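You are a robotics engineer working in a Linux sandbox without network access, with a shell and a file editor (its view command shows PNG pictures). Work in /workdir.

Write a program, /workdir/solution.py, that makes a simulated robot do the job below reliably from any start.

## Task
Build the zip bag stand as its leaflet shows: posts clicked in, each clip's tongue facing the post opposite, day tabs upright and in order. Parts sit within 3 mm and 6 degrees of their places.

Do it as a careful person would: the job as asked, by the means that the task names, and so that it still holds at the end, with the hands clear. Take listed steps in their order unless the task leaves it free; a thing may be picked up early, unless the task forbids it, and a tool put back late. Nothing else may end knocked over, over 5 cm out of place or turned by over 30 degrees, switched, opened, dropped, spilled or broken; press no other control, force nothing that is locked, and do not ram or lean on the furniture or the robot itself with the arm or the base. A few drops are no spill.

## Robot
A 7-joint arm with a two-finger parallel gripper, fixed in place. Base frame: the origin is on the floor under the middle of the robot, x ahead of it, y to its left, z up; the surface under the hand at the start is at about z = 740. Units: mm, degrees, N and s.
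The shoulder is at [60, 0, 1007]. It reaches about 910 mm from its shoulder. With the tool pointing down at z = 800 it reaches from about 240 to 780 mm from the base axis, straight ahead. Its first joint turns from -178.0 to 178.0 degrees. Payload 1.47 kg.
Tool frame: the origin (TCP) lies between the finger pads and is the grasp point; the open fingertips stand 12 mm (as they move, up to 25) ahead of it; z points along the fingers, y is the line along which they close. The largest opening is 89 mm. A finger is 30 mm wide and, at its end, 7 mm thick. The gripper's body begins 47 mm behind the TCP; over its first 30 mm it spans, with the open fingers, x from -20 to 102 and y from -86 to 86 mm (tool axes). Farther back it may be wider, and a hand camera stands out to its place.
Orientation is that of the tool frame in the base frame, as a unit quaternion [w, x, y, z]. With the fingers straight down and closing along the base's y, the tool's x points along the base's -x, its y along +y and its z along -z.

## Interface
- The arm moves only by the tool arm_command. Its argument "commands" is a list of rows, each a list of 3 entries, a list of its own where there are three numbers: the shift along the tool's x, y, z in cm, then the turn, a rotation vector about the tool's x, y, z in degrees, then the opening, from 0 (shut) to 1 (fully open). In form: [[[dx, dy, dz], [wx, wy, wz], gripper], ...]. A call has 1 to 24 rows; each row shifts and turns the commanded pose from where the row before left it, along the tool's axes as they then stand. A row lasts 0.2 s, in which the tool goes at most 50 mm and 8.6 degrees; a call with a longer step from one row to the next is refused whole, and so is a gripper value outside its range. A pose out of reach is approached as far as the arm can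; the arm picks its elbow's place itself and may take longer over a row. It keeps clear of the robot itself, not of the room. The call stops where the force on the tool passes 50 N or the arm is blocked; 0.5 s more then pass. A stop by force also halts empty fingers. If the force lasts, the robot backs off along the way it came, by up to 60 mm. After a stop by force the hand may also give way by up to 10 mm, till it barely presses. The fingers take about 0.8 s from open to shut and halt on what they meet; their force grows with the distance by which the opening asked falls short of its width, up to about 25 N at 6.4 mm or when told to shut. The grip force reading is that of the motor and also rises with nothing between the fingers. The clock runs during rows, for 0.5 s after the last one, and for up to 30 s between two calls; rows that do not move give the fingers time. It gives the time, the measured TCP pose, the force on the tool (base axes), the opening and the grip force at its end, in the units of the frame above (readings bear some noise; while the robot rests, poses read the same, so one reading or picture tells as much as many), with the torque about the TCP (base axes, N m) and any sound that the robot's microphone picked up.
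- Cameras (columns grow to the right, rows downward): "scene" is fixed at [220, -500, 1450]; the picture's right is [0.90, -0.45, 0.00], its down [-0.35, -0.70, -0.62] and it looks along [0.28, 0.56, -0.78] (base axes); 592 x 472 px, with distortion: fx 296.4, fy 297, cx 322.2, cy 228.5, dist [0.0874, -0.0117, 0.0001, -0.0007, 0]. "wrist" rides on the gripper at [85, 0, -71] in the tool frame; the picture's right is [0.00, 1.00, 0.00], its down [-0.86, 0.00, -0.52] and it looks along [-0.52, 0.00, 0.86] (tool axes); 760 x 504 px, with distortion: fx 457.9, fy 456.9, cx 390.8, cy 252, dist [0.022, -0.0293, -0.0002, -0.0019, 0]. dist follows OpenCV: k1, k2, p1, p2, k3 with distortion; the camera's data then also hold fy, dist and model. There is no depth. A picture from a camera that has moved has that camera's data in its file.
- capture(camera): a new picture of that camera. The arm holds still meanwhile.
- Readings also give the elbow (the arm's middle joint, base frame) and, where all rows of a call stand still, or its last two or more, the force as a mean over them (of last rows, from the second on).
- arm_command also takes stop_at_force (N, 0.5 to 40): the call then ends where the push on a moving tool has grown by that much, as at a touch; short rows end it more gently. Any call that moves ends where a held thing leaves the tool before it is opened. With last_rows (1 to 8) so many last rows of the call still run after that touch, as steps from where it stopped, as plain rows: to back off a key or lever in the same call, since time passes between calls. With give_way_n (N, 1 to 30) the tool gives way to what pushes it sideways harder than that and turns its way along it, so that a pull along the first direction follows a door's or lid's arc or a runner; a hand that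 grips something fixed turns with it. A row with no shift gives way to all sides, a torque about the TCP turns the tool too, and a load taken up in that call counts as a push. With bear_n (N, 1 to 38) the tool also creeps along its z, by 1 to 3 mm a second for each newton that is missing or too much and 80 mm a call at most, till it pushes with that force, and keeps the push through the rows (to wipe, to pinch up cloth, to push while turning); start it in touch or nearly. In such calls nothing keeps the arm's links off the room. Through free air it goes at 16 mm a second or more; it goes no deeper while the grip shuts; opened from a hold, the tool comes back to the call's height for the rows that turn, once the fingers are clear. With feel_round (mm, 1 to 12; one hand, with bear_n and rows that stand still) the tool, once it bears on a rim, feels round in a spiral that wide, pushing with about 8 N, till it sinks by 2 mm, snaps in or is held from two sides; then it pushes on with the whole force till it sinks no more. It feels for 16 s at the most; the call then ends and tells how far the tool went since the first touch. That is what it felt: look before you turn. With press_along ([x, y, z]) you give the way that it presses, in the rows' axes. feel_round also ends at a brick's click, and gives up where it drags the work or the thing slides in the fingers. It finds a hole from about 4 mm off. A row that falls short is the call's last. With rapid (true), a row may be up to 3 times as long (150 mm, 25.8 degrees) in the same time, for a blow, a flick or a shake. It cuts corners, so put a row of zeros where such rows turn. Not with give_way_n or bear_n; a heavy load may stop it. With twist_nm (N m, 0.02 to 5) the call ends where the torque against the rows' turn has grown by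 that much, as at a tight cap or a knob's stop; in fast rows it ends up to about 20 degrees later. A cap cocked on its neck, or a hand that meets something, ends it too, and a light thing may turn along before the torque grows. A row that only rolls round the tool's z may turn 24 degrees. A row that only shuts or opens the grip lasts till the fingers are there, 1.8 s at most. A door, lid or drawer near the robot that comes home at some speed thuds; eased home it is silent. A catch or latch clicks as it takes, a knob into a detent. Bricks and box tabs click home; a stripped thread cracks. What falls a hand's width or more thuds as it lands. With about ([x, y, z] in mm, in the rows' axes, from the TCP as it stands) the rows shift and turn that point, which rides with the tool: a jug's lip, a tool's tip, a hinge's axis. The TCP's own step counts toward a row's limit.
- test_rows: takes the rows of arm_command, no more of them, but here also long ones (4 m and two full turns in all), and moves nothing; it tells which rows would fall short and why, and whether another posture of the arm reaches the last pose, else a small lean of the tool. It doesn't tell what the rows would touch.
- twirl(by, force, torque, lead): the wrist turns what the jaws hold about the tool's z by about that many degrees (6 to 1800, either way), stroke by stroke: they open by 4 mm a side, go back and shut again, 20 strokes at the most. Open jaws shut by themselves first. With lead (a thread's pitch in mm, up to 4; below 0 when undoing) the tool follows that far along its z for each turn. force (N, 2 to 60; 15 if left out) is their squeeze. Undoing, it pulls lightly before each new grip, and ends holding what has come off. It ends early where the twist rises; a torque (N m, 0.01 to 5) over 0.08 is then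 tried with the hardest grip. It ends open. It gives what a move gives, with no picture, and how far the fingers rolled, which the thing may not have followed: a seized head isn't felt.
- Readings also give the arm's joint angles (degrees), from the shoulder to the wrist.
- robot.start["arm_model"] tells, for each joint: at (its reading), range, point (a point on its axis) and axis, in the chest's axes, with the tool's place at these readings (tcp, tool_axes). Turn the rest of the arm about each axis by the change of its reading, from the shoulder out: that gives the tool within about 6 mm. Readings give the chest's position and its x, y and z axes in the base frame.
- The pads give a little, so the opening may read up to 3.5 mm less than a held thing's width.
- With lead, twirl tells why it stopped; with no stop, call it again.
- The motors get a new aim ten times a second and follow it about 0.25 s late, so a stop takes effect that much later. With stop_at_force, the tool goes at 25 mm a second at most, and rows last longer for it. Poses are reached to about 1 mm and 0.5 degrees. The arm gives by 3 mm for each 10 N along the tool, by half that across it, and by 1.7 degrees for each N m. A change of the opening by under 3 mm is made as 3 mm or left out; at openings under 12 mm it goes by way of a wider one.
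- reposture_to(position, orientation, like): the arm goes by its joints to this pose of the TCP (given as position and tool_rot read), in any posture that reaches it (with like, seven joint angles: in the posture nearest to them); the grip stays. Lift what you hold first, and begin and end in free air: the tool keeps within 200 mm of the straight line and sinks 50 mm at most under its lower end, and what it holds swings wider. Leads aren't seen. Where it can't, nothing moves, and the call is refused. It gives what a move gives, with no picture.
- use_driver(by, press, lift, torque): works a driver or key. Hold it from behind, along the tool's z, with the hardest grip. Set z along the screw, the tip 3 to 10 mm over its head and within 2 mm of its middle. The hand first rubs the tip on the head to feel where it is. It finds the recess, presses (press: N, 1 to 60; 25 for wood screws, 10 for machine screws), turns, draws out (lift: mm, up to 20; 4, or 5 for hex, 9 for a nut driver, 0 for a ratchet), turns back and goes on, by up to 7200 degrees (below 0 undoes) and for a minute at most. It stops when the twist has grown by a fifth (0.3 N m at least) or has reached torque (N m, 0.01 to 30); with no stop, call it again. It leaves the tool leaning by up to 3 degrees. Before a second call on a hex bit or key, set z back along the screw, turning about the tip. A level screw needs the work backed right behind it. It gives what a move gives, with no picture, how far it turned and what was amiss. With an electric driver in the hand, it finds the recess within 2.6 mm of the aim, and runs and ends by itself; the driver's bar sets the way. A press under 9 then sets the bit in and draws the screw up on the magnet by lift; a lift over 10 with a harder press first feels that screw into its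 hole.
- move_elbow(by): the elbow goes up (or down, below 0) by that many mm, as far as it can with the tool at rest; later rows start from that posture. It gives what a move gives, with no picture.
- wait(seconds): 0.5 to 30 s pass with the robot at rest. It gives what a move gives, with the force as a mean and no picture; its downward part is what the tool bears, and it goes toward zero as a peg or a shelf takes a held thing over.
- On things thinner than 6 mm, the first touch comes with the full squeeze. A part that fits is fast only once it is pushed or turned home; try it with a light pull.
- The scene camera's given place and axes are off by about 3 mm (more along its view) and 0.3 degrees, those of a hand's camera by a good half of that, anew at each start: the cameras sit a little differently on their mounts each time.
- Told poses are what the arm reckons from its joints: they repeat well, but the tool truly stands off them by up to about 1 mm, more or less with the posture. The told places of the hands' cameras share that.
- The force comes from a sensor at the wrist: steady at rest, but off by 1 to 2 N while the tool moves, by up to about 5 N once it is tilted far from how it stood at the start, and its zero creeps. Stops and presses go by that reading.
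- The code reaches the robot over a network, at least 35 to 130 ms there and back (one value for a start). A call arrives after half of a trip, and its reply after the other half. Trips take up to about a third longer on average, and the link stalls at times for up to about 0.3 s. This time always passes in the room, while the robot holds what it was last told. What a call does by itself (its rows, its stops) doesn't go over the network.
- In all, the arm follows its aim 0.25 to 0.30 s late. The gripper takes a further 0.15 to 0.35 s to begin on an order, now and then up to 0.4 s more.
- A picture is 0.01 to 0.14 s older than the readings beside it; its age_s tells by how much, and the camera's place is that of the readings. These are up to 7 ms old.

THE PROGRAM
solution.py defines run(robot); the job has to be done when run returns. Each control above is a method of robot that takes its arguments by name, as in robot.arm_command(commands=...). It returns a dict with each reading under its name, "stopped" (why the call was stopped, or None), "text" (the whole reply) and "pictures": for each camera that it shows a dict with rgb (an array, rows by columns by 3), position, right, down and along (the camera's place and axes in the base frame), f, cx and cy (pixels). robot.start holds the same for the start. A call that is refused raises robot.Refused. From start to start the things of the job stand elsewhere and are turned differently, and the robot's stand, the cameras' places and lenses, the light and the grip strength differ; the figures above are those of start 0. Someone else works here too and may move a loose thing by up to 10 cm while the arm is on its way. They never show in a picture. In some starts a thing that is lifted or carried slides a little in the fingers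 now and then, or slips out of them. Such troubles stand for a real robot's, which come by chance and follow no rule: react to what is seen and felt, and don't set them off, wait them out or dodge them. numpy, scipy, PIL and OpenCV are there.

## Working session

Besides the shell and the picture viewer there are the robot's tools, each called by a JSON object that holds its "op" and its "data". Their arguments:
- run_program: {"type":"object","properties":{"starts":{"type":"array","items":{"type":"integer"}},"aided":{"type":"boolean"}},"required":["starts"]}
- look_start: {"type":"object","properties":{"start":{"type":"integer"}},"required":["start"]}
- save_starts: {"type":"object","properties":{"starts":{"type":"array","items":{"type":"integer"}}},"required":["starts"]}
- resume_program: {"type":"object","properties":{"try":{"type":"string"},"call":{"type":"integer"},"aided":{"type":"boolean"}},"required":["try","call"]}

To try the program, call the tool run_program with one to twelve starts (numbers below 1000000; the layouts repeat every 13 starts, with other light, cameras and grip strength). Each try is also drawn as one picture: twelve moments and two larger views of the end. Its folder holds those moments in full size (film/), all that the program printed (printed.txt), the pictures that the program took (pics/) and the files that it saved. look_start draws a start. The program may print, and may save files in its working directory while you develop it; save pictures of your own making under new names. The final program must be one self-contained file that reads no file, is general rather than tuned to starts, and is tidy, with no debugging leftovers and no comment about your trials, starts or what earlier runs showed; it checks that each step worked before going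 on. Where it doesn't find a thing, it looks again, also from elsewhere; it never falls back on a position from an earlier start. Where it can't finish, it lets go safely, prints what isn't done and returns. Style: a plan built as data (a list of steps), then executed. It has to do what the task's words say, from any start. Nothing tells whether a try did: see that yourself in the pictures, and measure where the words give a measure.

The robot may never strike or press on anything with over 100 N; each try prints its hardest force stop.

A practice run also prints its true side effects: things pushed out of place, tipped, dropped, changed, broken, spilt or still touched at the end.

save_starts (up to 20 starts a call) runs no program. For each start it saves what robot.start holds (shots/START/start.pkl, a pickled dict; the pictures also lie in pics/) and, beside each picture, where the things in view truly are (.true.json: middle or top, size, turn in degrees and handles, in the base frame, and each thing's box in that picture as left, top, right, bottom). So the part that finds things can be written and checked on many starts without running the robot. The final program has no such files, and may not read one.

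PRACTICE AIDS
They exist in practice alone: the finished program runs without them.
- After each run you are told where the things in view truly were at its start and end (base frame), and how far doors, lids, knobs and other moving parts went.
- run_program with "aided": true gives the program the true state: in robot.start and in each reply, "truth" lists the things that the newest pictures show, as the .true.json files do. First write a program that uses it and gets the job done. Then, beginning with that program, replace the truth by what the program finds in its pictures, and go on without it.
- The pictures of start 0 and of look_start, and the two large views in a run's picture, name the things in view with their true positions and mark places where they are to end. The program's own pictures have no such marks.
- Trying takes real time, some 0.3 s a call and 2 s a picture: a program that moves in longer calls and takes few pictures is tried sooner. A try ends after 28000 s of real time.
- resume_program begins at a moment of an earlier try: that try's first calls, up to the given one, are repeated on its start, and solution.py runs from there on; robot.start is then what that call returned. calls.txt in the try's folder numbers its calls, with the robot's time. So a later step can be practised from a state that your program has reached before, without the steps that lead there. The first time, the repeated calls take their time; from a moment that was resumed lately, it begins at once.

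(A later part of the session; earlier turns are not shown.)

```bash
cd /workdir; cat src/30_vision*
```

```text
# ---------------------------------------------------------------- vision

HUES = {"green": (132, 38), "yellow": (52, 17), "red": (3, 18), "blue": (212, 22), "wood": (36, 17)}
RESTING = np.array([20, 20, 1, 0.4, 0.4, 10])
ANYHOW = np.array([20, 20, 20, 8, 8, 10])
LEVEL = np.array([20, 20, 0.005, 0.002, 0.002, 10])
ERROR_SPREAD = np.array([0.035] * 7 + [1.5] * 3 + [0.2] * 3)
Match = namedtuple("Match", "pose support")


def tinted(rgb, tint):
    """Which colours are of the given tint; white and grey stand for all that have no strong hue. Glare pales a tint."""
    hsv = cv2.cvtColor(np.float32(rgb).reshape(-1, 1, 3), cv2.COLOR_RGB2HSV).reshape(rgb.shape)
    if tint not in HUES:
        return hsv[..., 1] < 0.4
    (hue, play), glare = HUES[tint], (rgb > 247).sum(-1) > 1
    return (np.abs((hsv[..., 0] - hue + 180) % 360 - 180) < play) & (hsv[..., 1] > np.where(glare, 0.1, 0.27))


def lookup(image, pixels, fill=0):
    """An image's values at a table of pixel positions."""
    return cv2.remap(image, np.float32(pixels), None, cv2.INTER_LINEAR, borderValue=(fill,) * 4)


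class View:
    """A picture of the hand camera, freed of distortion."""

    def __init__(self, picture, blockers, sway, errors):
        """blockers are the blocks that ride with the tool; sway is how the tool moves with each joint."""
        axes = Rotation.from_matrix(np.array([picture["right"], picture["down"], picture["along"]]).T).as_matrix()
        self.told, self.blockers, self.sway = frame(picture["position"], axes) @ inverse(CAMERA), blockers, sway
        self.correct(errors)
        self.lens = np.array([[picture["f"], 0, picture["cx"]], [0, picture.get("fy", picture["f"]), picture["cy"]], [0, 0, 1]])
        self.size = picture["rgb"].shape[1::-1]
        maps = cv2.initUndistortRectifyMap(self.lens, np.float64(picture.get("dist", [0] * 5)), None, self.lens, self.size, cv2.CV_32FC1)
        self.rgb = cv2.GaussianBlur(cv2.remap(picture["rgb"], *maps, cv2.INTER_CUBIC, borderMode=cv2.BORDER_REPLICATE), (0, 0), 0.7)
        self.grain = np.median(np.linalg.norm(np.diff(np.float32(self.rgb[::4]), axis=1), axis=2))
        self.clear = np.zeros(self.size[::-1], np.uint8)
        self.clear[5:-5, 5:-5] = 1
        for outline in self.project(placed(self.tool, blockers)):
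            hull = cv2.convexHull(np.int32(np.clip(outline, -8000, 8000)))
            cv2.polylines(cv2.fillConvexPoly(self.clear, hull, 0), [hull], True, 0, 30)
        self.edge_field = None

    def correct(self, errors):
        """Sets the tool's and the camera's poses from the errors of the seven joints and of the camera's mount."""
        self.tool = self.told @ twist(self.sway @ errors[:7])
        self.pose = self.tool @ CAMERA @ twist(errors[7:])

    @property
    def eye(self):
        return self.pose[:3, 3]

    @property
    def matrix(self):
        return self.lens @ inverse(self.pose)[:3]

    def project(self, points):
        pixels = (points - self.eye) @ self.pose[:3, :3] @ self.lens.T
        return pixels[..., :2] / np.maximum(pixels[..., 2:], 1)

    def rays(self, pixels):
        return np.c_[pixels, np.ones(len(pixels))] @ inverse(self.lens).T @ self.pose[:3, :3].T

    def frames(self, points, border=6):
        pixels = self.project(points)
        return ((pixels > border) & (pixels < np.subtract(self.size, border))).all(-1)

    def shows(self, points, solids):
        """Which points lie in the picture and behind neither the blocks nor the fingers."""
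        shown = self.frames(points)
        if shown.any():
            solids = np.vstack([solids, placed(self.tool, self.blockers)])
            pixels, outlines = self.project(points[shown]), self.project(solids)
            across = ((outlines.max(1) > pixels.min(0)) & (outlines.min(1) < pixels.max(0))).all(1)
            shown[shown] = ~hidden(self.eye, points[shown], solids[across])
        return shown

    def edges(self):
        """The edge pixels, and for each the doubled heading of a level edge there, weighted by its strength."""
        slopes = np.stack([cv2.Sobel(self.rgb, cv2.CV_16S, *order) for order in ((1, 0), (0, 1))])
        floor = 8 * (1 + self.grain)
        rows, columns = np.nonzero(cv2.Canny(*slopes, floor, 1.6 * floor, L2gradient=True) & self.clear)
        slopes = np.float32(slopes[:, rows, columns])
        slopes = slopes[:, np.arange(len(rows)), np.linalg.norm(slopes, axis=0).argmax(1)].T
        pixels = np.c_[columns, rows]
        normals = np.c_[slopes, -dot(slopes, pixels)] @ self.lens @ self.pose[:3, :3].T
        doubled = 2 * np.arctan2(normals[:, 1], normals[:, 0])
        strength = np.minimum(1, np.linalg.norm(slopes, axis=1) / (2 * floor))
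        return pixels, np.c_[np.cos(doubled), np.sin(doubled)] * strength[:, None]

    @property
    def field(self):
        """The edges' headings as a smooth image of bytes, with 128 for zero."""
        if self.edge_field is None:
            pixels, headings = self.edges()
            field = np.zeros(self.size[::-1] + (2,), np.float32)
            field[pixels[:, 1], pixels[:, 0]] = headings
            field = 3.3 * cv2.GaussianBlur(field, (0, 0), 1.2)
            self.edge_field = np.uint8(128.5 + 127 * field / np.maximum(1, np.linalg.norm(field, axis=2, keepdims=True)))
        return self.edge_field

    def nearest_edges(self, pixels, tangents, reach):
        """For each pixel, the offset across its tangent to the best edge within reach, and that edge's weight."""
        steps = np.arange(-2 * round(reach) - 3, 2 * round(reach) + 4) / 2
        lines = pixels[:, None] + steps[:, None] * (tangents[:, None, ::-1] * [-1, 1])
        before, middle, after = (np.float32(lookup(self.rgb, lines + shift * tangents[:, None])) for shift in (-1.5, 0, 1.5))
        profile = (before + middle + after) / 3
        across = np.linalg.norm(profile[:, 2:] - profile[:, :-2], axis=2)
        left, here, right = across[:, :-2], across[:, 1:-1], across[:, 2:]
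        floor = 1.5 + self.grain
        peaks = (here >= left) & (here > right) & (here > floor) & (np.linalg.norm(after - before, axis=2)[:, 2:-2] < 1.3 * here)
        merit = peaks * np.sqrt(np.minimum(here, 40)) * np.exp(-(steps[2:-2] / reach) ** 2)
        best = np.arange(len(pixels)), merit.argmax(1)
        nudge = (left - right)[best] / np.minimum((left - 2 * here + right)[best], -1e-6)
        return steps[2:-2][best[1]] + np.clip(nudge, -1, 1) / 4, peaks[best] * np.minimum(1, here[best] / (4 * floor))

    def compare(self, points, tangents, reach):
        """The offsets from edge points to the picture's edges, their weights and their slopes in space.

        They count in pixels, or in half millimetres where those are larger.
        """
        matrix, pixels = self.matrix, self.project(points)
        depths = points @ matrix[2, :3] + matrix[2, 3]
        slopes = (matrix[:2, :3] - pixels[:, :, None] * matrix[2, :3]) / depths[:, None, None]
        along = unit(dot(slopes, tangents[:, None]))
        offsets, weights = self.nearest_edges(pixels, along, max(2, reach * self.lens[0, 0] / np.median(depths)))
        slopes = along[:, :1] * slopes[:, 1] - along[:, 1:] * slopes[:, 0]
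        grain = np.maximum(1, 0.5 * np.linalg.norm(slopes, axis=1))
        return offsets / grain, weights, slopes / grain[:, None]


def levers(slopes, points, pivot):
    """How the offsets change as the points are shifted along a pivot's axes and turned about them."""
    return np.hstack([slopes @ pivot[:3, :3], np.radians(np.cross(points - pivot[:3, 3], slopes)) @ pivot[:3, :3]])


def robust_step(slopes, offsets, weights, softness, so_far, spread):
    """The least-squares step that discounts stray offsets and keeps the whole change within its spread."""
    step = np.zeros(len(spread))
    for _ in range(5):
        weighted = slopes.T * (weights / (1 + ((offsets - slopes @ step.astype(slopes.dtype)) / softness) ** 2))
        step = np.linalg.solve(weighted @ slopes + np.diag(2.0 / spread ** 2), weighted @ offsets - 2 * so_far / spread ** 2)
    return step


def sightings(shape, pose, views, others):
    """The views that show a shape, each with the indices of the edge samples shown and which of them must stand out."""
    seen, points, solids = [], placed(pose, shape.edges), np.vstack([placed(pose, shape.solids), others])
    for view in views:
        shown = np.nonzero(view.shows(points, solids))[0]
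        facing = dot(shape.sides[shown], (placed(inverse(pose), view.eye[None]) - shape.edges[shown])[:, None]) > 0
        outline = shape.marked[shown] | (facing[:, 0] != facing[:, 1])
        if outline.sum() >= 6:
            seen.append((view, shown, outline))
    return seen


def fit(shape, pose, views, others=NO_SOLIDS, spread=RESTING, axes=np.eye(3), reaches=(4, 2.5, 1.5, 1)):
    """Moves a pose till the shape's edges lie on the pictures' edges.

    spread is how far it is expected to shift along the axes and turn about them. The match's support
    is the share of the shape's outline that the pictures confirm, with its short edges counting for more.
    """
    change = np.zeros(6)
    for stage, reach in enumerate(reaches):
        if stage % 2 == 0:
            seen = sightings(shape, pose, views, others)
        if not seen:
            return Match(pose, 0.0)
        rows = []
        for view, shown, outline in seen:
            points = placed(pose, shape.edges[shown])
            offsets, weights, slopes = view.compare(points, turned(pose, shape.tangents[shown]), reach)
            rows.append((levers(slopes, points, frame(pose[:3, 3], axes)), offsets, weights, outline, shown))
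        slopes, offsets, weights, outline, shown = (np.concatenate(column) for column in zip(*rows))
        step = robust_step(slopes, offsets, weights * np.where(outline, 1, 0.5), 0.45 * reach, change, spread)
        pose, change = moved(pose, step, axes), change + step
    hits = (np.abs(offsets - slopes @ step) < 1.2) & (weights > 0)
    direction = np.abs(shape.tangents[shown]).argmax(1)
    counts, confirmed = np.bincount(direction, outline), np.bincount(direction, outline & hits)
    return Match(pose, np.average(confirmed / (counts + 1), weights=np.sqrt(counts)))


def calibrate(things, views, errors, reaches):
    """Adjusts the things' poses and the errors of the joints and the camera's mount till all views agree."""
    spread = np.concatenate([ERROR_SPREAD] + [LEVEL if thing.shape is BASE else RESTING for thing in things])
    change = np.r_[errors, np.zeros(6 * len(things))]
    for stage, reach in enumerate(reaches):
        if stage % 2 == 0:
            seen = [sightings(thing.shape, thing.pose, views, NO_SOLIDS) for thing in things]
        rows = []
        for index, thing in enumerate(things):
            for view, shown, outline in seen[index]:
                some = shown[outline][::3]
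                points = placed(thing.pose, thing.shape.edges[some])
                offsets, weights, slopes = view.compare(points, turned(thing.pose, thing.shape.tangents[some]), reach)
                block = np.zeros((len(points), len(spread)), np.float32)
                block[:, :13] = -np.hstack([levers(slopes, points, view.tool) @ view.sway, levers(slopes, points, view.pose)])
                block[:, 13 + 6 * index:19 + 6 * index] = levers(slopes, points, frame(thing.place))
                rows.append((block, np.float32(offsets), np.float32(weights)))
        step = robust_step(*(np.concatenate(column) for column in zip(*rows)), 0.45 * reach, change, spread)
        change = change + step
        for thing, motion in zip(things, step[13:].reshape(-1, 6)):
            thing.pose = moved(thing.pose, motion)
        for view in views:
            view.correct(change[:13])
    return change[:13]


def colouring(shape, pose, views, others=NO_SOLIDS):
    """The share of the shape's plain faces that show its tint, and how bright its dark faces are beside them."""
    points, normals = placed(pose, shape.patches), turned(pose, shape.patch_normals)
    plain, dimness = [np.zeros(1)], []
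    for view in views:
        shown = dot(normals, unit(view.eye - points)) > 0.3
        shown[shown] = view.shows(points[shown], np.vstack([placed(pose, shape.solids), others]))
        if shown.any():
            rgb, dark = lookup(view.rgb, view.project(points[shown])[None])[0], shape.patch_dark[shown]
            plain.append(tinted(rgb, shape.tint)[~dark])
            if dark.sum() > 2 and (~dark).sum() > 2:
                dimness.append(rgb[dark].max(1).mean() / (1 + np.median(rgb[~dark].max(1))))
    return np.concatenate(plain).mean(), np.median(dimness) if dimness else np.nan


def tint_share(points, tint, views):
    """For each point, the share of the views framing it that show the tint close by."""
    shown = np.array([lookup(view.clear, view.project(points)[None])[0] for view in views])
    coloured = [lookup(cv2.dilate(np.uint8(tinted(view.rgb, tint)), np.ones((5, 5))), view.project(points)[None])[0] for view in views]
    return (shown * coloured).sum(0) / np.maximum(1, shown.sum(0))


class Sheet:
    """The views laid flat on a level plane and averaged, so that only edges at that height stay sharp."""

    def __init__(self, views, height, area, step=1.5):
        low, high = area
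        self.low, self.step = low, step
        size = np.int32((high - low) / step) + 1
        total = np.zeros((size[1], size[0], 6), np.float32)
        for view in views:
            reach = 0.85 * (view.eye[2] - height)
            first = np.clip(np.int32((view.eye[:2] - reach - low) / step), 0, size)
            last = np.clip(np.int32((view.eye[:2] + reach - low) / step), 0, size)
            if (last > first).all():
                corner = low + first * step
                warp = view.matrix @ [[step, 0, corner[0]], [0, step, corner[1]], [0, 0, height], [0, 0, 1]]
                field, rgb, clear = (cv2.warpPerspective(image, warp, tuple(map(int, last - first)), flags=cv2.INTER_LINEAR | cv2.WARP_INVERSE_MAP)
                                     for image in (view.field, view.rgb, view.clear))
                x, y = (np.float32(corner[k] + step * np.arange(last[k] - first[k]) - view.eye[k]) / reach for k in (0, 1))
                weight = clear * np.maximum(0, 1 - x ** 2 - y[:, None] ** 2, dtype=np.float32)
                total[first[1]:last[1], first[0]:last[0]] += np.dstack([np.float32(field) / 127 - 128 / 127, rgb, clear]) * weight[..., None]
        self.weight = total[..., 5]
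        self.field, self.rgb = total[..., :2] / (total[..., 5:] + 0.8), total[..., 2:5] / (total[..., 5:] + 1e-6)

    def at(self, image, points):
        cells = np.clip(np.int32((points[..., :2] - self.low) / self.step + 0.5), 0, np.subtract(image.shape[1::-1], 1))
        return image[cells[..., 1], cells[..., 0]]


def proposals(shape, rest, views, area, count, taken=NO_SOLIDS):
    """Likely poses of a shape that lies as in the rest pose, in an area and outside the taken blocks; the best first."""
    points, tangents = placed(rest, shape.edges), turned(rest, shape.tangents)
    upper = (turned(rest, shape.sides)[..., 2].max(1) > 0.9) & (points[:, 2] > points[:, 2].max() - 6.5)
    points, tangents = points[upper], tangents[upper]
    headings = np.arctan2(tangents[:, 1], tangents[:, 0]) + np.pi / 2
    sheet = Sheet(views, np.median(points[:, 2]), area)
    field = cv2.GaussianBlur(sheet.field, (0, 0), 0.8)
    strength = np.linalg.norm(field, axis=2)
    patches = placed(rest, shape.patches)[(turned(rest, shape.patch_normals)[:, 2] > 0.9) & ~shape.patch_dark]
    patches = patches[np.linspace(0, len(patches) - 1, 9).astype(int)]
    coloured = cv2.dilate(np.uint8(tinted(sheet.rgb, shape.tint)), np.ones((9, 9)))
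    rows, columns = np.nonzero((strength > 0.2) & (cv2.dilate(coloured, np.ones((7, 7))) > 0))
    spots = np.c_[sheet.low + np.c_[columns, rows] * sheet.step, np.zeros(len(rows))]
    across = np.arctan2(field[rows, columns, 1], field[rows, columns, 0]) / 2

    def best(poses, samples, kept):
        some = np.linspace(0, len(points) - 1, samples).astype(int)
        doubled = 2 * (headings[some] + np.arctan2(poses[:, 1, 0], poses[:, 0, 0])[:, None])
        scores = dot(sheet.at(field, placed(poses, points[some])), np.stack([np.cos(doubled), np.sin(doubled)], -1)).mean(1)
        order = np.argsort(-scores)[:kept]
        return poses[order[scores[order] > 0.1]]

    likely = []
    for anchor, flip in itertools.product(np.linspace(0, len(points) - 1, 4).astype(int), (0, 180)):
        poses = frame(spots, rotation(Z, np.degrees(across - headings[anchor]) + flip)) @ frame(-points[anchor] * [1, 1, 0])
        likely.append(best(poses[sheet.at(coloured, placed(poses, patches)).mean(1) > 0.5], 12, 600))
    poses = best(np.vstack(likely), 100, 4000)
    poses, chosen = poses @ rest, []
    poses = poses[outside(poses[:, :3, 3], taken) > 5]
    while len(poses) and len(chosen) < count:
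        chosen.append(poses[0])
        poses = poses[apart(poses, poses[0])[0] > np.clip(shape.radius / 4, 12, 20)]
    return chosen


def edge_cloud(views):
    """The points in space at which several views agree on an edge."""
    found = []
    for index, view in enumerate(views):
        others = sorted((other for other in views if np.linalg.norm(other.eye - view.eye) > 40),
                        key=lambda other: np.linalg.norm(other.eye - view.eye))[:11]
        pixels, headings = view.edges()
        some = np.random.default_rng(index).permutation(len(pixels))[:4500]
        rays, headings = view.rays(pixels[some]), np.float32(unit(headings[some]))
        steep = rays[:, 2] < -0.5
        rays, headings = rays[steep] / -rays[steep, 2:], headings[steep]
        if len(others) < 3 or not len(rays):
            continue
        nearness = np.linspace(1, 2.1, 130, dtype=np.float32) / np.float32(view.eye[2] - TABLE + 6)
        agreement, witnesses = np.zeros((2, len(rays), len(nearness)), np.float32)
        for other in others:
            start, way = np.float32(other.matrix @ np.r_[view.eye, 1]), np.float32(rays @ other.matrix[:, :3].T)
            u, v, w = (way[:, k, None] + start[k] * nearness for k in range(3))
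            spots = np.dstack([u, v]) / np.maximum(w, 1e-3)[..., None]
            bearing = 2 * np.arctan2(*(other.eye - view.eye)[1::-1])
            crosswise = np.float32(np.sqrt(0.51 + 0.49 * headings @ [[np.cos(bearing)], [np.sin(bearing)]]))
            field, weight = np.float32(lookup(other.field, spots, 128)) - 128, lookup(other.clear, spots) * crosswise
            agreement += weight * np.clip((field[..., 0] * headings[:, :1] + field[..., 1] * headings[:, 1:]) / 100, 0, 1)
            witnesses += weight
        score = agreement / (witnesses + 1)
        best = score.argmax(1)
        rival = np.where(np.abs(np.arange(len(nearness)) - best[:, None]) > 5, score, 0).max(1)
        sure = (score.max(1) > 0.6) & (score.max(1) - rival > 0.14)
        found.append(np.c_[view.eye + rays[sure] / nearness[best[sure], None], np.full(sure.sum(), index)])
    points = np.vstack(found + [np.zeros((0, 4))])
    distances, neighbours = cKDTree(points[:, :3]).query(points[:, :3], 8, distance_upper_bound=4)
    seconded = (np.isfinite(distances) & (np.r_[points[:, 3], 0][neighbours] != points[:, 3:])).sum(1) >= 2
    return points[seconded, :3]


def strays(shape, cloud, count):
    """Likely poses of a shape that may lie in any way, by how well its upper edges run through a cloud; the best first."""
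    chance, tree = np.random.default_rng(0), cKDTree(cloud)

    def nearness(points):
        return np.maximum(0, 1 - (tree.query(points, distance_upper_bound=4)[0] / 4) ** 2)

    def along(origins, ways):
        across = unit(np.cross(ways, chance.normal(size=ways.shape)))
        return frame(origins, np.stack([ways, across, np.cross(ways, across)], -1))

    def best(poses, samples, kept):
        some = np.linspace(0, len(shape.edges) - 1, samples).astype(int)
        poses = poses[placed(poses, shape.edges[some])[..., 2].min(1) > TABLE - 4]
        upper = (shape.sides[some] @ poses[:, None, 2, :3, None]).max((2, 3)) > 0.3
        return poses[np.argsort(-(nearness(placed(poses, shape.edges[some])) * upper).sum(1))[:kept]]

    def distinct(poses, kept):
        chosen = []
        while len(poses) and len(chosen) < kept:
            chosen.append(poses[0])
            poses = poses[np.linalg.norm(placed(poses, shape.corners) - placed(poses[0], shape.corners), axis=2).max(1) > 8]
        return chosen

    lines = cloud[chance.integers(len(cloud), size=(150000, 2))]
    lengths = np.linalg.norm(lines[:, 1] - lines[:, 0], axis=1)
    lines = lines[(lengths > min(0.6 * shape.radius, 30)) & (lengths < 1.6 * shape.radius)]
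    lines = lines[nearness(np.linspace(lines[:, 0], lines[:, 1], 6, axis=1)[:, 1:-1]).min(1, initial=1) > 0.7]
    if not len(lines):
        return []
    lines, samples = lines[chance.integers(len(lines), size=30000)], chance.integers(len(shape.edges), size=30000)
    poses = along(lines.mean(1), unit(lines[:, 1] - lines[:, 0])) @ inverse(along(shape.edges[samples], shape.tangents[samples]))
    polished = []
    for pose in distinct(best(best(poses, 24, 1500), 90, 300), 4 * count):
        for size in (3, 2, 1.3, 0.8):
            nudges = chance.normal(0, size, (60, 6)) * np.repeat([0.7, 40 / shape.radius], 3) * (np.arange(60) > 0)[:, None]
            pose = np.vstack([best(pose @ twist(nudges), 90, 1), pose[None]])[0]
        polished.append(pose)
    return distinct(best(np.array(polished), 150, 4 * count), count) if polished else []
```

```bash
cd /workdir; cat src/40_world*
```

```text
# ---------------------------------------------------------------- what is known of the table

KIT = {BASE: 1, RACK: 1, RAIL: 2, POST: 6, CLIP: 6, MON: 1, TUE: 1, WED: 1, HOLDER: 1}
USUAL_RESTS = {POST: [(0, 0), (1, 0), (1, 8), (2, 0)], **{tab: [(0, 6), (1, 0), (1, 18)] for tab in TABS}}
WORKSPACE = np.array([[200.0, -800.0], [1100.0, 700.0]])
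MAST = np.array([-100.0, 170.0])
ROBOT_BODY = np.array([(x + radius * np.cos(a), y + radius * np.sin(a), z)
                       for x, y, radius, top in ((60, 0, 95, 1080), (*MAST, 70, 1560))
                       for a, z in grid(np.arange(0, 6.2, 0.2), range(740, top, 20))])


class Thing:
    """One of the kit's things. Once it is built in, seat is its pose in the base's frame."""

    def __init__(self, shape, pose):
        self.shape, self.pose, self.seat = shape, pose, None

    @property
    def place(self):
        return self.pose[:3, 3]

    @property
    def solids(self):
        return placed(self.pose, self.shape.solids)

    @property
    def skin(self):
        return placed(self.pose, self.shape.skin)


class Assembly:
    """The base with the parts that are built in, as one shape to fit."""

    def __init__(self, parts):
        members = [(BASE, SAME)] + [(part.shape, part.seat) for part in parts]
        for name, carry in (("solids", placed), ("edges", placed), ("tangents", turned), ("sides", turned)):
            setattr(self, name, np.vstack([carry(seat, getattr(shape, name)) for shape, seat in members]))
        self.marked = np.concatenate([shape.marked for shape, _ in members])


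class Obstacles:
    """Points to keep clear of, above a floor."""

    def __init__(self, points, floor):
        self.tree, self.floor = cKDTree(points, balanced_tree=False, compact_nodes=False), floor

    def gap(self, centres, radii, enough):
        """The least gap between each set of spheres and the points, up to the gap that is enough."""
        gaps = np.full(centres.shape[:-1], float(enough))
        for radius in np.unique(radii):
            some = radii == radius
            gaps[..., some] = self.tree.query(centres[..., some, :], distance_upper_bound=radius + enough)[0] - radius
        return gaps.min(-1, initial=enough)

    def room(self, centres, radii, enough):
        """The same, with the floor counted in."""
        return np.minimum(self.gap(centres, radii, enough), (centres[..., 2] - radii).min(-1) - self.floor)


def within(points, area):
    return ((points[..., :2] >= area[0]) & (points[..., :2] <= area[1])).all(-1)


def around(place):
    return place[:2] + [[-165], [165]]


def views_of(pose, views, count=8):
    framing = [view for view in views if view.frames(pose[:3, 3], 15)]
    return sorted(framing or views, key=lambda view: np.linalg.norm(view.eye - pose[:3, 3]))[:count]


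def overlap(shape, pose, thing, depth):
    """The share of a shape's surface that would lie that deep within another thing."""
    return (outside(placed(inverse(thing.pose) @ pose, shape.skin[::5]), thing.shape.solids) < -depth).mean()


def filled_down(points):
    """The points, and more that fill the room beneath them."""
    tops = np.unique(np.round(points / [4, 4, 12]), axis=0) * [4, 4, 12]
    beneath = np.unique(np.vstack([tops - depth * Z for depth in range(12, 300, 12)]), axis=0)
    return np.vstack([points, beneath[beneath[:, 2] > TABLE]])


class World:
    """The kit's things, the walls, and the edges of all other things: as clutter now, and as scenery at the first look."""

    def __init__(self):
        self.things, self.failed_grasps, self.floor = [], [], TABLE + 160
        self.scenery = self.walls = np.zeros((0, 3))
        self.set_clutter(np.zeros((0, 3)))

    def set_clutter(self, points):
        """The room beneath the clutter's edges counts as filled, and what is tall enough to be knocked over as a hazard."""
        self.clutter, self.bulk = points, filled_down(points)
        self.hazards = Obstacles(filled_down(points[points[:, 2] > TABLE + 16]), TABLE)

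    def all(self, shape):
        return [thing for thing in self.things if thing.shape is shape]

    @property
    def base(self):
        return self.all(BASE)[0]

    @property
    def built(self):
        return [thing for thing in self.things if thing.seat is not None]

    def loose(self, shape):
        return [thing for thing in self.all(shape) if thing.seat is None]

    @property
    def lacking(self):
        return [shape for shape, count in KIT.items() if shape.grips and len(self.all(shape)) < count]

    def lies_by_base(self, thing):
        skin = placed(inverse(self.base.pose), thing.skin)
        return (outside(skin * [1, 1, 0], BASE.solids[:1]) < 35).any()

    def move_base(self, pose):
        self.base.pose = pose
        for part in self.built:
            part.pose = pose @ part.seat

    def solids(self, near, without=()):
        """The blocks of the things that might hide a pose from the camera."""
        return np.vstack([NO_SOLIDS] + [thing.solids for thing in self.things if thing not in without
                                        and np.linalg.norm(thing.place - near[:3, 3]) < thing.shape.radius + 170])

    def obstacles(self, without=(), hollow=False):
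        """All that stands in the way; if it is to be hollow, with nothing but the edges of the clutter."""
        skins = [thing.skin for thing in self.things if thing not in without]
        return Obstacles(np.vstack([ROBOT_BODY, self.walls, self.clutter if hollow else self.bulk, *skins]), self.floor)

    def map_walls(self, views):
        """Fences the table off where the green wall or the unseen begins, wider at the height of sills, and on past the robot."""
        sheet = Sheet(views, TABLE, WORKSPACE, step=5)
        greenness = (sheet.rgb[..., 1] - sheet.rgb[..., ::2].max(2)) / (sheet.rgb.mean(2) + 5)
        green = ndimage.binary_opening(greenness > np.median(greenness[sheet.weight > 0]) + 0.13, np.ones((3, 3)))
        patches, count = ndimage.label(green)
        wall = green & (np.bincount(patches.ravel(), minlength=count + 1)[patches] > 300)
        regions, _ = ndimage.label((sheet.weight > 0) & ~wall)
        table = ndimage.binary_fill_holes(regions == np.bincount(regions[regions > 0]).argmax())
        inset = ndimage.distance_transform_edt(table | (np.arange(table.shape[1]) < 24) & table[:, 24:25]) * sheet.step
        fence = []
        for distance, heights in ((0, range(740, 980, 20)), (40, range(980, 1400, 20))):
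            rows, columns = np.nonzero((inset > distance) & (inset <= distance + sheet.step))
            fence += [np.c_[sheet.low + np.c_[columns, rows][::2] * sheet.step, np.full(len(rows), height)[::2]] for height in heights]
        fence = np.vstack(fence)
        ends = fence[fence[:, 0] < WORKSPACE[0, 0] + 12]
        self.walls = np.vstack([fence] + [ends - back * X for back in range(20, 500, 20)])

    def recognise(self, shape, pose, views, without=(), spread=RESTING, loyalty=0.0):
        """Fits a shape near a pose, each way round that it might lie; the other ways must be better by the loyalty.

        Ways that tip the thing over must be better still, unless it may lie anyhow. The match's support
        is zero where the colours deny it.
        """
        views, others = views_of(pose, views), self.solids(pose, without)
        guesses = pose @ shape.doubles
        if shape is POST and abs(pose[2, 2]) < 0.1:
            guesses[1] = moved(pose, np.r_[0, 0, 0, 180 * Z])
        best = Match(pose, 0.0)
        for index, guess in enumerate(guesses):
            match = fit(shape, guess, views, others, spread)
            if match.support < 0.3 and index == 0:
                break
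            tipped = spread is not ANYHOW and abs(guess[2, 2] - pose[2, 2]) > 0.5
            merit = match.support - loyalty * bool(index) - 0.1 * tipped
            if merit > max(0.4, best.support):
                share, dimness = colouring(shape, match.pose, views, others)
                merit -= 2 * np.nan_to_num(np.clip(dimness - 0.8, 0, 0.2)) * (shape is POST)
                if share > (0.3 if shape.tint in HUES else 0.6) and merit > best.support:
                    best = Match(match.pose, merit)
        return best

    def admit(self, shape, poses, views, least=0.52, **manner):
        """Takes in the best of the poses that the views confirm, till the kit's number is reached."""
        matches = [self.recognise(shape, pose, views, **manner) for pose in poses]
        for match in sorted(matches, key=lambda match: -match.support):
            if match.support > (least if shape.grips else 0.42) and len(self.all(shape)) < KIT[shape]:
                if (all(overlap(shape, match.pose, thing, -0.7) < 0.3 for thing in self.all(shape))
                        and overlap(shape, match.pose, self.base, 1.5) < 0.35):
                    self.things.append(Thing(shape, match.pose))

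    def find_base(self, views, area):
        """Finds the base anew, with all that is built on it."""
        poses = [thing.pose for thing in self.all(BASE)] + proposals(BASE, raised(SAME, TABLE), views, area, 4)
        assembly = Assembly(self.built)
        matches = [fit(assembly, pose @ turn, views_of(pose, views, 12), spread=LEVEL, reaches=(7, 4, 2.5, 2))
                   for pose in poses for turn in BASE.doubles]
        best = max(matches, key=lambda match: match.support, default=Match(SAME, 0))
        if best.support > 0.4:
            self.things += [] if self.all(BASE) else [Thing(BASE, best.pose)]
            self.move_base(best.pose)
        return best.support > 0.4

    def find_parts(self, views, area, carried=None, least=0.52):
        """Replaces the loose things known in an area by those that the views show with the least support."""
        earlier = [thing for thing in self.things if thing.seat is None and thing.shape is not BASE
                   and thing is not carried and within(thing.place, area)]
        self.things = [thing for thing in self.things if thing not in earlier]
        wider = np.clip(area + [[-100], [100]], *WORKSPACE)
        for shape, count in KIT.items():
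            self.admit(shape, [thing.pose for thing in earlier if thing.shape is shape], views, loyalty=0.08)
            for rest, height in USUAL_RESTS.get(shape, [(0, 0)]):
                if len(self.all(shape)) < count:
                    taken = np.vstack([NO_SOLIDS] + [thing.solids for thing in self.all(shape) if thing is not carried])
                    poses = proposals(shape, raised(shape.rests[rest], TABLE + height), views, wider, 2 * count + 4, taken)
                    self.admit(shape, poses, views, least)

    def find_clutter(self, cloud, area, carried=None):
        """Replaces the clutter known in an area by what an edge cloud shows."""
        cloud = cloud[within(cloud, area) & (cloud[:, 2] > TABLE + 8)]
        cloud = self.foreign(np.vstack([self.clutter[~within(self.clutter, area)], cloud]), carried)
        self.set_clutter(cloud[cKDTree(cloud).query_ball_point(cloud, 12, return_length=True) >= 14])
        self.floor = TABLE

    def unexplained(self, cloud):
        """The points above the table that belong neither to the kit's known things nor to the scenery."""
        cloud = cloud[cloud[:, 2] > TABLE + 2]
        cloud = cloud[cKDTree(self.scenery).query(cloud, distance_upper_bound=7)[0] > 6]
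        return cloud[outside(cloud, np.vstack([thing.solids for thing in self.things])) > 2]

    def suspects(self, cloud, views):
        """The places at which most unexplained points gather that stand out well and have the tint of a lacking part."""
        cloud = self.unexplained(cloud)
        cloud = cloud[outside(cloud - 4 * Z, np.vstack([thing.solids for thing in self.things])) > 2]
        if len(cloud):
            cloud = cloud[sum(tint_share(cloud, shape.tint, views) for shape in self.lacking) * np.ones(len(cloud)) > 0.6]
        while len(cloud):
            crowd = cloud[max(cKDTree(cloud).query_ball_point(cloud, 30), key=len)]
            if len(crowd) < 8:
                break
            yield crowd.mean(0)
            cloud = cloud[np.linalg.norm(cloud - crowd.mean(0), axis=1) > 70]

    def find_stray(self, views, place, doubted=None):
        """Seeks the parts that are lacking around a place, however they may lie; a doubted part is sought anew."""
        self.things = [thing for thing in self.things if thing is not doubted]
        cloud = self.unexplained(edge_cloud(views))
        for shape in self.lacking:
            near = cloud[np.linalg.norm(cloud - place, axis=1) < 1.6 * shape.radius + 20]
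            poses = [doubted.pose] if doubted and doubted.shape is shape else []
            self.admit(shape, poses + (strays(shape, near, 4) if len(near) > 20 else []), views, spread=ANYHOW)
            for tab in self.all(shape) if shape in TABS else []:
                self.read_lettering(tab, views)
        self.set_clutter(self.foreign(self.clutter))

    def read_lettering(self, tab, views):
        """Turns a tab's pose about its face till the lettering lies where the views show it."""
        poses, others = tab.pose @ spin(Y, np.arange(0.0, 360, 90)), self.solids(tab.pose, [tab])
        dimness = np.nan_to_num([colouring(tab.shape, pose, views, others)[1] for pose in poses], nan=1)
        tab.pose = poses[(dimness - 0.08 * poses[:, 2, 2]).argmin()]

    def foreign(self, points, carried=None):
        """The points that belong to none of the kit's things."""
        for thing in self.things:
            if thing is not carried and len(points):
                skin = thing.skin
                distances, nearest = cKDTree(skin[:, :2]).query(points[:, :2], distance_upper_bound=7)
                points = points[(distances > 6) | ((points[:, 2] > skin[:, 2].max() + 9) & (thing.shape is not BASE))]
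        return points
```

```bash
cd /workdir; cat src/50_arm*
```

```text
# ---------------------------------------------------------------- the arm

class Setback(Exception):
    """Something did not go as planned. The step may be tried again, after a new look around the places given."""

    weight = 1

    def __init__(self, reason, *places):
        super().__init__(reason)
        self.doubts = [around(place) for place in places]


class Shortage(Setback):
    """No part of a kind can be taken, so the whole table has to be looked over again."""

    weight = 3

    def __init__(self, reason):
        super().__init__(reason)
        self.doubts = [WORKSPACE]


class NoWay(Setback):
    """The arm cannot get to a pose."""


def told_pose(reading):
    return frame(reading["position"], Rotation.from_quat(np.roll(reading["tool_rot"], -1)).as_matrix())


def angle_about(axis, start, end):
    return np.degrees(np.arctan2(np.cross(start, end) @ axis, dot(start, end) - (start @ axis) * (end @ axis)))


def two_turns(outer, inner, start, end, side):
    """The angles about two square axes that carry one vector into another; side picks one of two ways."""
    a, b = (end @ outer)[..., None], (start @ inner)[..., None]
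    between = a * outer + b * inner + side[:, None] * np.sqrt(dot(end, end)[..., None] - a ** 2 - b ** 2 + 0j) * np.cross(outer, inner)
    between = np.where(between.imag == 0, between.real, np.nan)
    return angle_about(outer, between, end), angle_about(inner, start, between)


class Kinematics:
    """The arm's joints, from the model that the robot tells."""

    LINK_SHARES, LINK_RADII = np.linspace(0, 1, 6)[:, None], np.array([58.0, 58, 58, 64, 64, 64])

    def __init__(self, start):
        model = start["arm_model"]
        chest = frame(start["chest position"], np.array(start["chest axes"]).T)
        self.zero, self.tool = np.array(model["at"]), told_pose(start)
        self.points, self.axes = placed(chest, np.array(model["point"])), unit(turned(chest, np.array(model["axis"])))
        self.shoulder, self.elbow, self.wrist = self.points[[1, 3, 5]]
        self.low, self.high = np.array(model["range"], float).T + [[4], [-4]]
        self.low[3], self.high[3], self.low[5], self.high[5] = 30, 166, -45, 135
        self.missed = []
        self.span = np.linalg.norm(placed(self.joint(3, self.low[3] - self.zero[3]), self.wrist[None]) - self.shoulder)

    def joint(self, index, change):
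        axes = rotation(self.axes[index], change)
        return frame(self.points[index] - axes @ self.points[index], axes)

    def chain(self, postures):
        return list(itertools.accumulate((self.joint(k, postures[..., k] - self.zero[k]) for k in range(7)), np.matmul))

    def sway(self, posture):
        """How the tool shifts and turns, in its own axes, for a degree more in each joint."""
        chain = np.array(self.chain(posture))
        chain = inverse(chain[6] @ self.tool) @ chain
        points, axes = placed(chain, self.points[:, None])[:, 0], turned(chain, self.axes[:, None])[:, 0]
        return np.hstack([np.radians(np.cross(points, axes)), axes]).T

    def forward(self, postures):
        """The tool's poses, and the centres of spheres along the forearm from wrist to elbow."""
        chain = self.chain(postures)
        wrist, elbow = placed(chain[5], self.wrist[None]), placed(chain[3], self.elbow[None])
        return chain[6] @ self.tool, wrist + self.LINK_SHARES * (elbow - wrist)

    def in_reach(self, poses):
        wrist = placed(inverse(self.tool), self.wrist[None])[0]
        shoulder = turned(np.swapaxes(poses, -1, -2), (self.shoulder - poses[..., :3, 3])[..., None, :])[..., 0, :]
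        return np.hypot(np.hypot(shoulder[..., 0], shoulder[..., 1]) - np.hypot(*wrist[:2]), shoulder[..., 2] - wrist[2]) < self.span

    @np.errstate(invalid="ignore")
    def postures(self, pose):
        """The postures that reach a pose, in closed form for each whole degree of the last joint."""
        axes, last = self.axes, np.arange(self.low[6], self.high[6]) - self.zero[6]
        chain = pose @ inverse(self.tool) @ self.joint(6, -last)
        reach = placed(chain, self.wrist[None])[:, 0] - self.shoulder
        picks = grid(np.nonzero(np.linalg.norm(reach, axis=1) < self.span)[0], (-1, 1), (-1, 1)).reshape(-1, 3)
        chain, reach, last = (values[picks[:, 0].astype(int)] for values in (chain[:, :3, :3], reach, last))
        fore, upper = self.wrist - self.elbow, self.shoulder - self.elbow
        bend = angle_about(axes[3], fore, upper)
        cosine = (fore @ fore + upper @ upper - dot(reach, reach)) / (2 * np.linalg.norm(fore) * np.linalg.norm(upper))
        elbow = bend - np.sign(bend) * np.degrees(np.arccos(cosine))
        bent = rotation(axes[3], elbow)
        wrist = two_turns(axes[4], axes[5], (reach[:, None] @ chain)[:, 0], fore - upper @ bent, picks[:, 1])
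        rest = chain @ np.swapaxes(bent @ rotation(axes[4], wrist[0]) @ rotation(axes[5], wrist[1]), 1, 2)
        shoulder = two_turns(axes[0], axes[1], axes[2], rest @ axes[2], picks[:, 2])
        roll = np.swapaxes(rotation(axes[0], shoulder[0]) @ rotation(axes[1], shoulder[1]), 1, 2) @ rest
        changes = np.stack([*shoulder, angle_about(axes[2], axes[3], roll @ axes[3]), elbow, *wrist, last], 1)
        postures = (changes + self.zero + 180) % 360 - 180
        return postures[((postures >= self.low) & (postures <= self.high)).all(1)]

    def strain(self, postures):
        """How awkward postures are: near the joints' limits, rolled, nearly singular, missed before or with the elbow ill placed."""
        margins, elbow = np.minimum(postures - self.low, self.high - postures), self.forward(postures)[1][:, -1]
        sines, cosines = np.sin(np.radians(postures.T)), np.cos(np.radians(postures.T))
        freedom = np.hypot([sines[1], sines[1], sines[5]], [sines[5], cosines[2], cosines[4]]).min(0)
        return (np.maximum(0, 1 - margins / 18) ** 2 @ [3, 3, 3, 2, 3, 2, 3] + np.abs(postures[:, [2, 4]]).sum(1) / 250
                + 4 * np.maximum(0, 1 - freedom / 0.4) ** 2
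                + sum(2 * (np.abs(postures - missed).max(1) < 20) for missed in self.missed[-6:])
                + np.maximum(0, 1250 - elbow[:, 2]) / 150 + 50 * (elbow[:, 2] < 1000) + np.maximum(0, 10 - elbow[:, 0]) / 25
                + np.maximum(0, 210 - np.linalg.norm(elbow[:, :2] - MAST, axis=1)) / 25)

    def column(self, pose, lift, obstacles, near):
        """The best posture at a height over a pose from which the tool can go straight down to it, and its cost."""
        upper, lower = self.postures(raised(pose, lift)), self.postures(pose)
        if len(upper) and len(lower):
            steps, nearest = cKDTree(lower).query(upper)
            costs = (self.strain(upper) + self.strain(lower)[nearest]) / 2 + (steps / 50) ** 2 + np.abs(upper - near).max(1) / 300
            for index in np.argsort(costs)[:60:4]:
                links = self.forward(np.array([upper[index], lower[nearest[index]]]))[1]
                if costs[index] < 12 and obstacles.room(links, self.LINK_RADII, 12).min() >= 12:
                    return upper[index], costs[index]
        return None, np.inf


class Arm:
    """Moves the robot, and keeps track of the pose that it was last told to hold."""

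    HOME = np.array([430.0, 0.0])

    def __init__(self, robot):
        self.robot, self.reading, self.kinematics = robot, robot.start, Kinematics(robot.start)
        self.errors = np.zeros(13)
        self.told_aim, self.opening = told_pose(self.reading), min(self.width, WIDEST)

    def error(self, posture):
        """How the tool truly stands, seen from its told pose."""
        return twist(self.kinematics.sway(posture) @ self.errors[:7])

    @property
    def pose(self):
        return told_pose(self.reading) @ self.error(self.joints)

    @property
    def aim(self):
        return self.told_aim @ self.error(self.joints)

    @property
    def joints(self):
        return np.array(self.reading["joint angles"], float)

    @property
    def width(self):
        return self.reading["width"]

    @property
    def force(self):
        return np.array(self.reading["wrist_force"], float)

    def view(self, held=NO_SOLIDS):
        """Takes a picture. Later moves count from the camera's told place, which takes the arm's sag out of them."""
        picture = self.robot.capture(camera="wrist")["pictures"]["wrist"]
        view = View(picture, np.vstack([fingers(self.width), held]), self.kinematics.sway(self.joints), self.errors)
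        self.told_aim = view.told
        return view

    def grip(self, width):
        self.opening = float(np.clip(width, 0, WIDEST))
        self.reading = self.robot.arm_command(commands=[[[0, 0, 0], [0, 0, 0], self.opening / WIDEST]])

    def glide(self, target, stride=40, **guard):
        """Goes straight to a pose by strides. Returns the sounds heard; a stop leaves the aim where the tool got to."""
        start, target = self.told_aim, target @ inverse(self.error(self.joints))
        way = target[:3, 3] - start[:3, 3]
        turn = Rotation.from_matrix(start[:3, :3].T @ target[:3, :3]).as_rotvec(degrees=True)
        count = int(max(np.linalg.norm(way) / stride, np.linalg.norm(turn) / 7)) + 1
        rows = [[(way @ start[:3, :3] @ rotation(turn, np.linalg.norm(turn) * k / count) / count / 10).tolist(),
                 (turn / count).tolist(), self.opening / WIDEST] for k in range(count)]
        rows += [] if guard else [[[0, 0, 0], [0, 0, 0], self.opening / WIDEST]]
        self.told_aim, heard = target, ""
        for first in range(0, len(rows), 24):
            self.reading = self.robot.arm_command(commands=rows[first:first + 24], **guard)
            heard += str(self.reading.get("heard", ""))
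            if self.reading["stopped"]:
                here = told_pose(self.reading)
                share = (here[:3, 3] - start[:3, 3]) @ way / max(way @ way, 1e-9)
                self.told_aim = frame(start[:3, 3] + share * way, target[:3, :3]) if guard else here
                break
        return heard

    def reach(self, target, stride=40):
        """Glides to a pose in free air and tells whether the tool got there."""
        for _ in range(2):
            self.glide(target, stride)
            distance, angle = apart(self.pose, target)
            if self.reading["stopped"] or (distance < 2.5 and angle < 1.5):
                return not self.reading["stopped"]
            self.told_aim = told_pose(self.reading)
        return False

    def feel(self, target, force=4, stride=3):
        """Glides slowly towards a pose till something pushes back, and tells how far short of it the tool is."""
        self.glide(target, stride, stop_at_force=force)
        return apart(self.pose, target)[0]

    def feel_round(self, radius, force):
        """Bears down on a rim and feels round in a spiral till the tool sinks."""
        self.reading = self.robot.arm_command(commands=[[[0, 0, 0], [0, 0, 0], self.opening / WIDEST]], bear_n=force,
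                                              feel_round=radius, press_along=(-self.told_aim[2, :3]).tolist())
        self.told_aim = frame(self.reading["position"], self.told_aim[:3, :3])

    def relax(self, lift=0.3):
        """Takes the strain off the tool where it stands."""
        self.glide(raised(self.pose, lift))

    def room(self, postures, body, obstacles):
        """How much room the hand's spheres and the forearm have in each posture. The tool has to stay over what is mapped."""
        poses, links = self.kinematics.forward(postures)
        room = obstacles.room(np.concatenate([placed(poses, body[0]), links], -2), np.r_[body[1], Kinematics.LINK_RADII], 30)
        return np.minimum(room, poses[..., 0, 3] - WORKSPACE[0, 0])

    def clear_way(self, start, end, body, obstacles, margin):
        """Whether the straight way between two postures keeps a margin; near its ends it may be as close as they are."""
        poses, links = self.kinematics.forward(np.linspace(start, end, 9))
        length = np.linalg.norm(np.diff(np.concatenate([placed(poses, body[0]), links], 1), axis=0), axis=2).max(1).sum()
        count = int(length / 12) + 3
        room, growth = self.room(np.linspace(start, end, count), body, obstacles), 0.1 * np.linspace(0, length, count) - 3
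        return (room >= np.minimum(margin, np.minimum(room[0] + growth, room[-1] + growth[::-1]))).all()

    def waypoints(self, posture, body, obstacles):
        """Postures with room to spare above a posture and towards the middle of the workspace."""
        pose = self.kinematics.forward(posture)[0]
        inward = np.r_[unit(self.HOME - pose[:2, 3]), 0]
        for up, back in ((60, 0), (130, 0), (10, 60), (50, 50), (30, 140), (120, 110), (220, 60), (200, 220)):
            options = self.kinematics.postures(frame(up * Z + back * inward) @ pose)
            if len(options):
                option = options[(np.linalg.norm(options - posture, axis=1) + 10 * self.kinematics.strain(options)).argmin()]
                if self.room(option, body, obstacles) > 16:
                    yield option

    def detours(self, postures, body, obstacles):
        """Easy postures with room to spare, scattered round the given ones."""
        kinematics, chance = self.kinematics, np.random.default_rng(0)
        options = np.clip(chance.normal(np.repeat(postures, 120, 0), 18), kinematics.low, kinematics.high)
        options = options[(self.room(options, body, obstacles) > 28) & (kinematics.forward(options)[0][:, 2, 2] < -0.2)]
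        return options[kinematics.strain(options) < 12][::4]

    def route(self, goal, body, obstacles):
        """The shortest chain of postures from here to the goal whose legs are all clear, by the widest margin that serves."""
        start = self.joints
        if self.clear_way(start, goal, body, obstacles, 28):
            return [goal]
        usual = [start, goal] + [node for near in (start, goal, (start + goal) / 2) for node in self.waypoints(near, body, obstacles)]
        for margin, roundabout in ((28, False), (16, False), (16, True), (8, True)):
            nodes = np.array(usual + list(self.detours(np.linspace(start, goal, 5), body, obstacles) if roundabout else []))
            lengths = np.linalg.norm((nodes[:, None] - nodes) * [1.5, 2, 1, 1.5, 0.7, 1, 0.4], axis=2) + 15
            checked = set()
            while (previous := csgraph.dijkstra(lengths, indices=0, return_predecessors=True)[1])[1] >= 0:
                path = [1]
                while path[0] != 0:
                    path.insert(0, previous[path[0]])
                for leg in zip(path, path[1:]):
                    if leg not in checked and not self.clear_way(*nodes[list(leg)], body, obstacles, margin):
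                        lengths[leg] = lengths[leg[::-1]] = 0
                        break
                    checked.add(leg)
                else:
                    return list(nodes[path[1:]])
        raise NoWay("there is no clear way")

    def follow(self, start, end):
        """Goes from one posture to another by the joints, and tells whether it got there.

        The way is halved where the tool would swing wide, sink or sway, or where the robot refuses it.
        """
        poses = self.kinematics.forward(np.linspace(start, end, 13))[0]
        places, pointing = poses[:, :3, 3], poses[:, :3, 2]
        swing = np.linalg.norm(places - np.linspace(places[0], places[-1], 13), axis=1).max()
        sway = np.ptp(np.degrees(np.arccos(np.clip(pointing @ pointing[[0, -1]].T, -1, 1))).sum(1))
        short = np.abs(end - start).max() < 12
        if short or (swing < 110 and sway < 14 and places[:, 2].min() > places[[0, -1], 2].min() - 25):
            jumped = self.jump(poses[-1], end)
            if jumped or short:
                return (jumped or self.reach(poses[-1], 15)) and np.abs(self.joints - end).max() < 25
        return self.follow(start, (start + end) / 2) and self.follow((start + end) / 2, end)

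    def reposture(self, target, posture):
        """Has the robot go to a pose by its joints, and tells whether it agreed to."""
        target = target @ inverse(self.error(posture))
        quaternion = np.roll(Rotation.from_matrix(target[:3, :3]).as_quat(), 1)
        try:
            self.reading = self.robot.reposture_to(position=target[:3, 3].tolist(), orientation=quaternion.tolist(),
                                                   like=posture.tolist())
        except self.robot.Refused:
            return False
        self.told_aim = told_pose(self.reading) if self.reading["stopped"] else target
        return True

    def jump(self, target, posture):
        """The same, but after a stop the arm goes back the way it came."""
        before = self.aim, self.joints
        agreed = self.reposture(target, posture)
        if agreed and self.reading["stopped"]:
            setback = Setback(self.reading["stopped"], self.pose[:3, 3])
            self.kinematics.missed.append(posture)
            self.reposture(*before)
            raise setback
        return agreed

    def travel(self, pose, lift, body, obstacles):
        """Goes by the joints and around the obstacles to a height over a pose, from where it can go straight down."""
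        for _ in range(4):
            posture, _ = self.kinematics.column(pose, lift, obstacles, self.joints)
            if posture is None:
                raise NoWay("the place is out of reach")
            path = [self.joints] + self.route(posture, body, obstacles)
            if all(self.follow(*leg) for leg in zip(path, path[1:])):
                return
            if self.reading["stopped"]:
                raise Setback(self.reading["stopped"], self.pose[:3, 3])
            self.kinematics.missed.append(posture)
        raise NoWay("the arm finds no way there")
```

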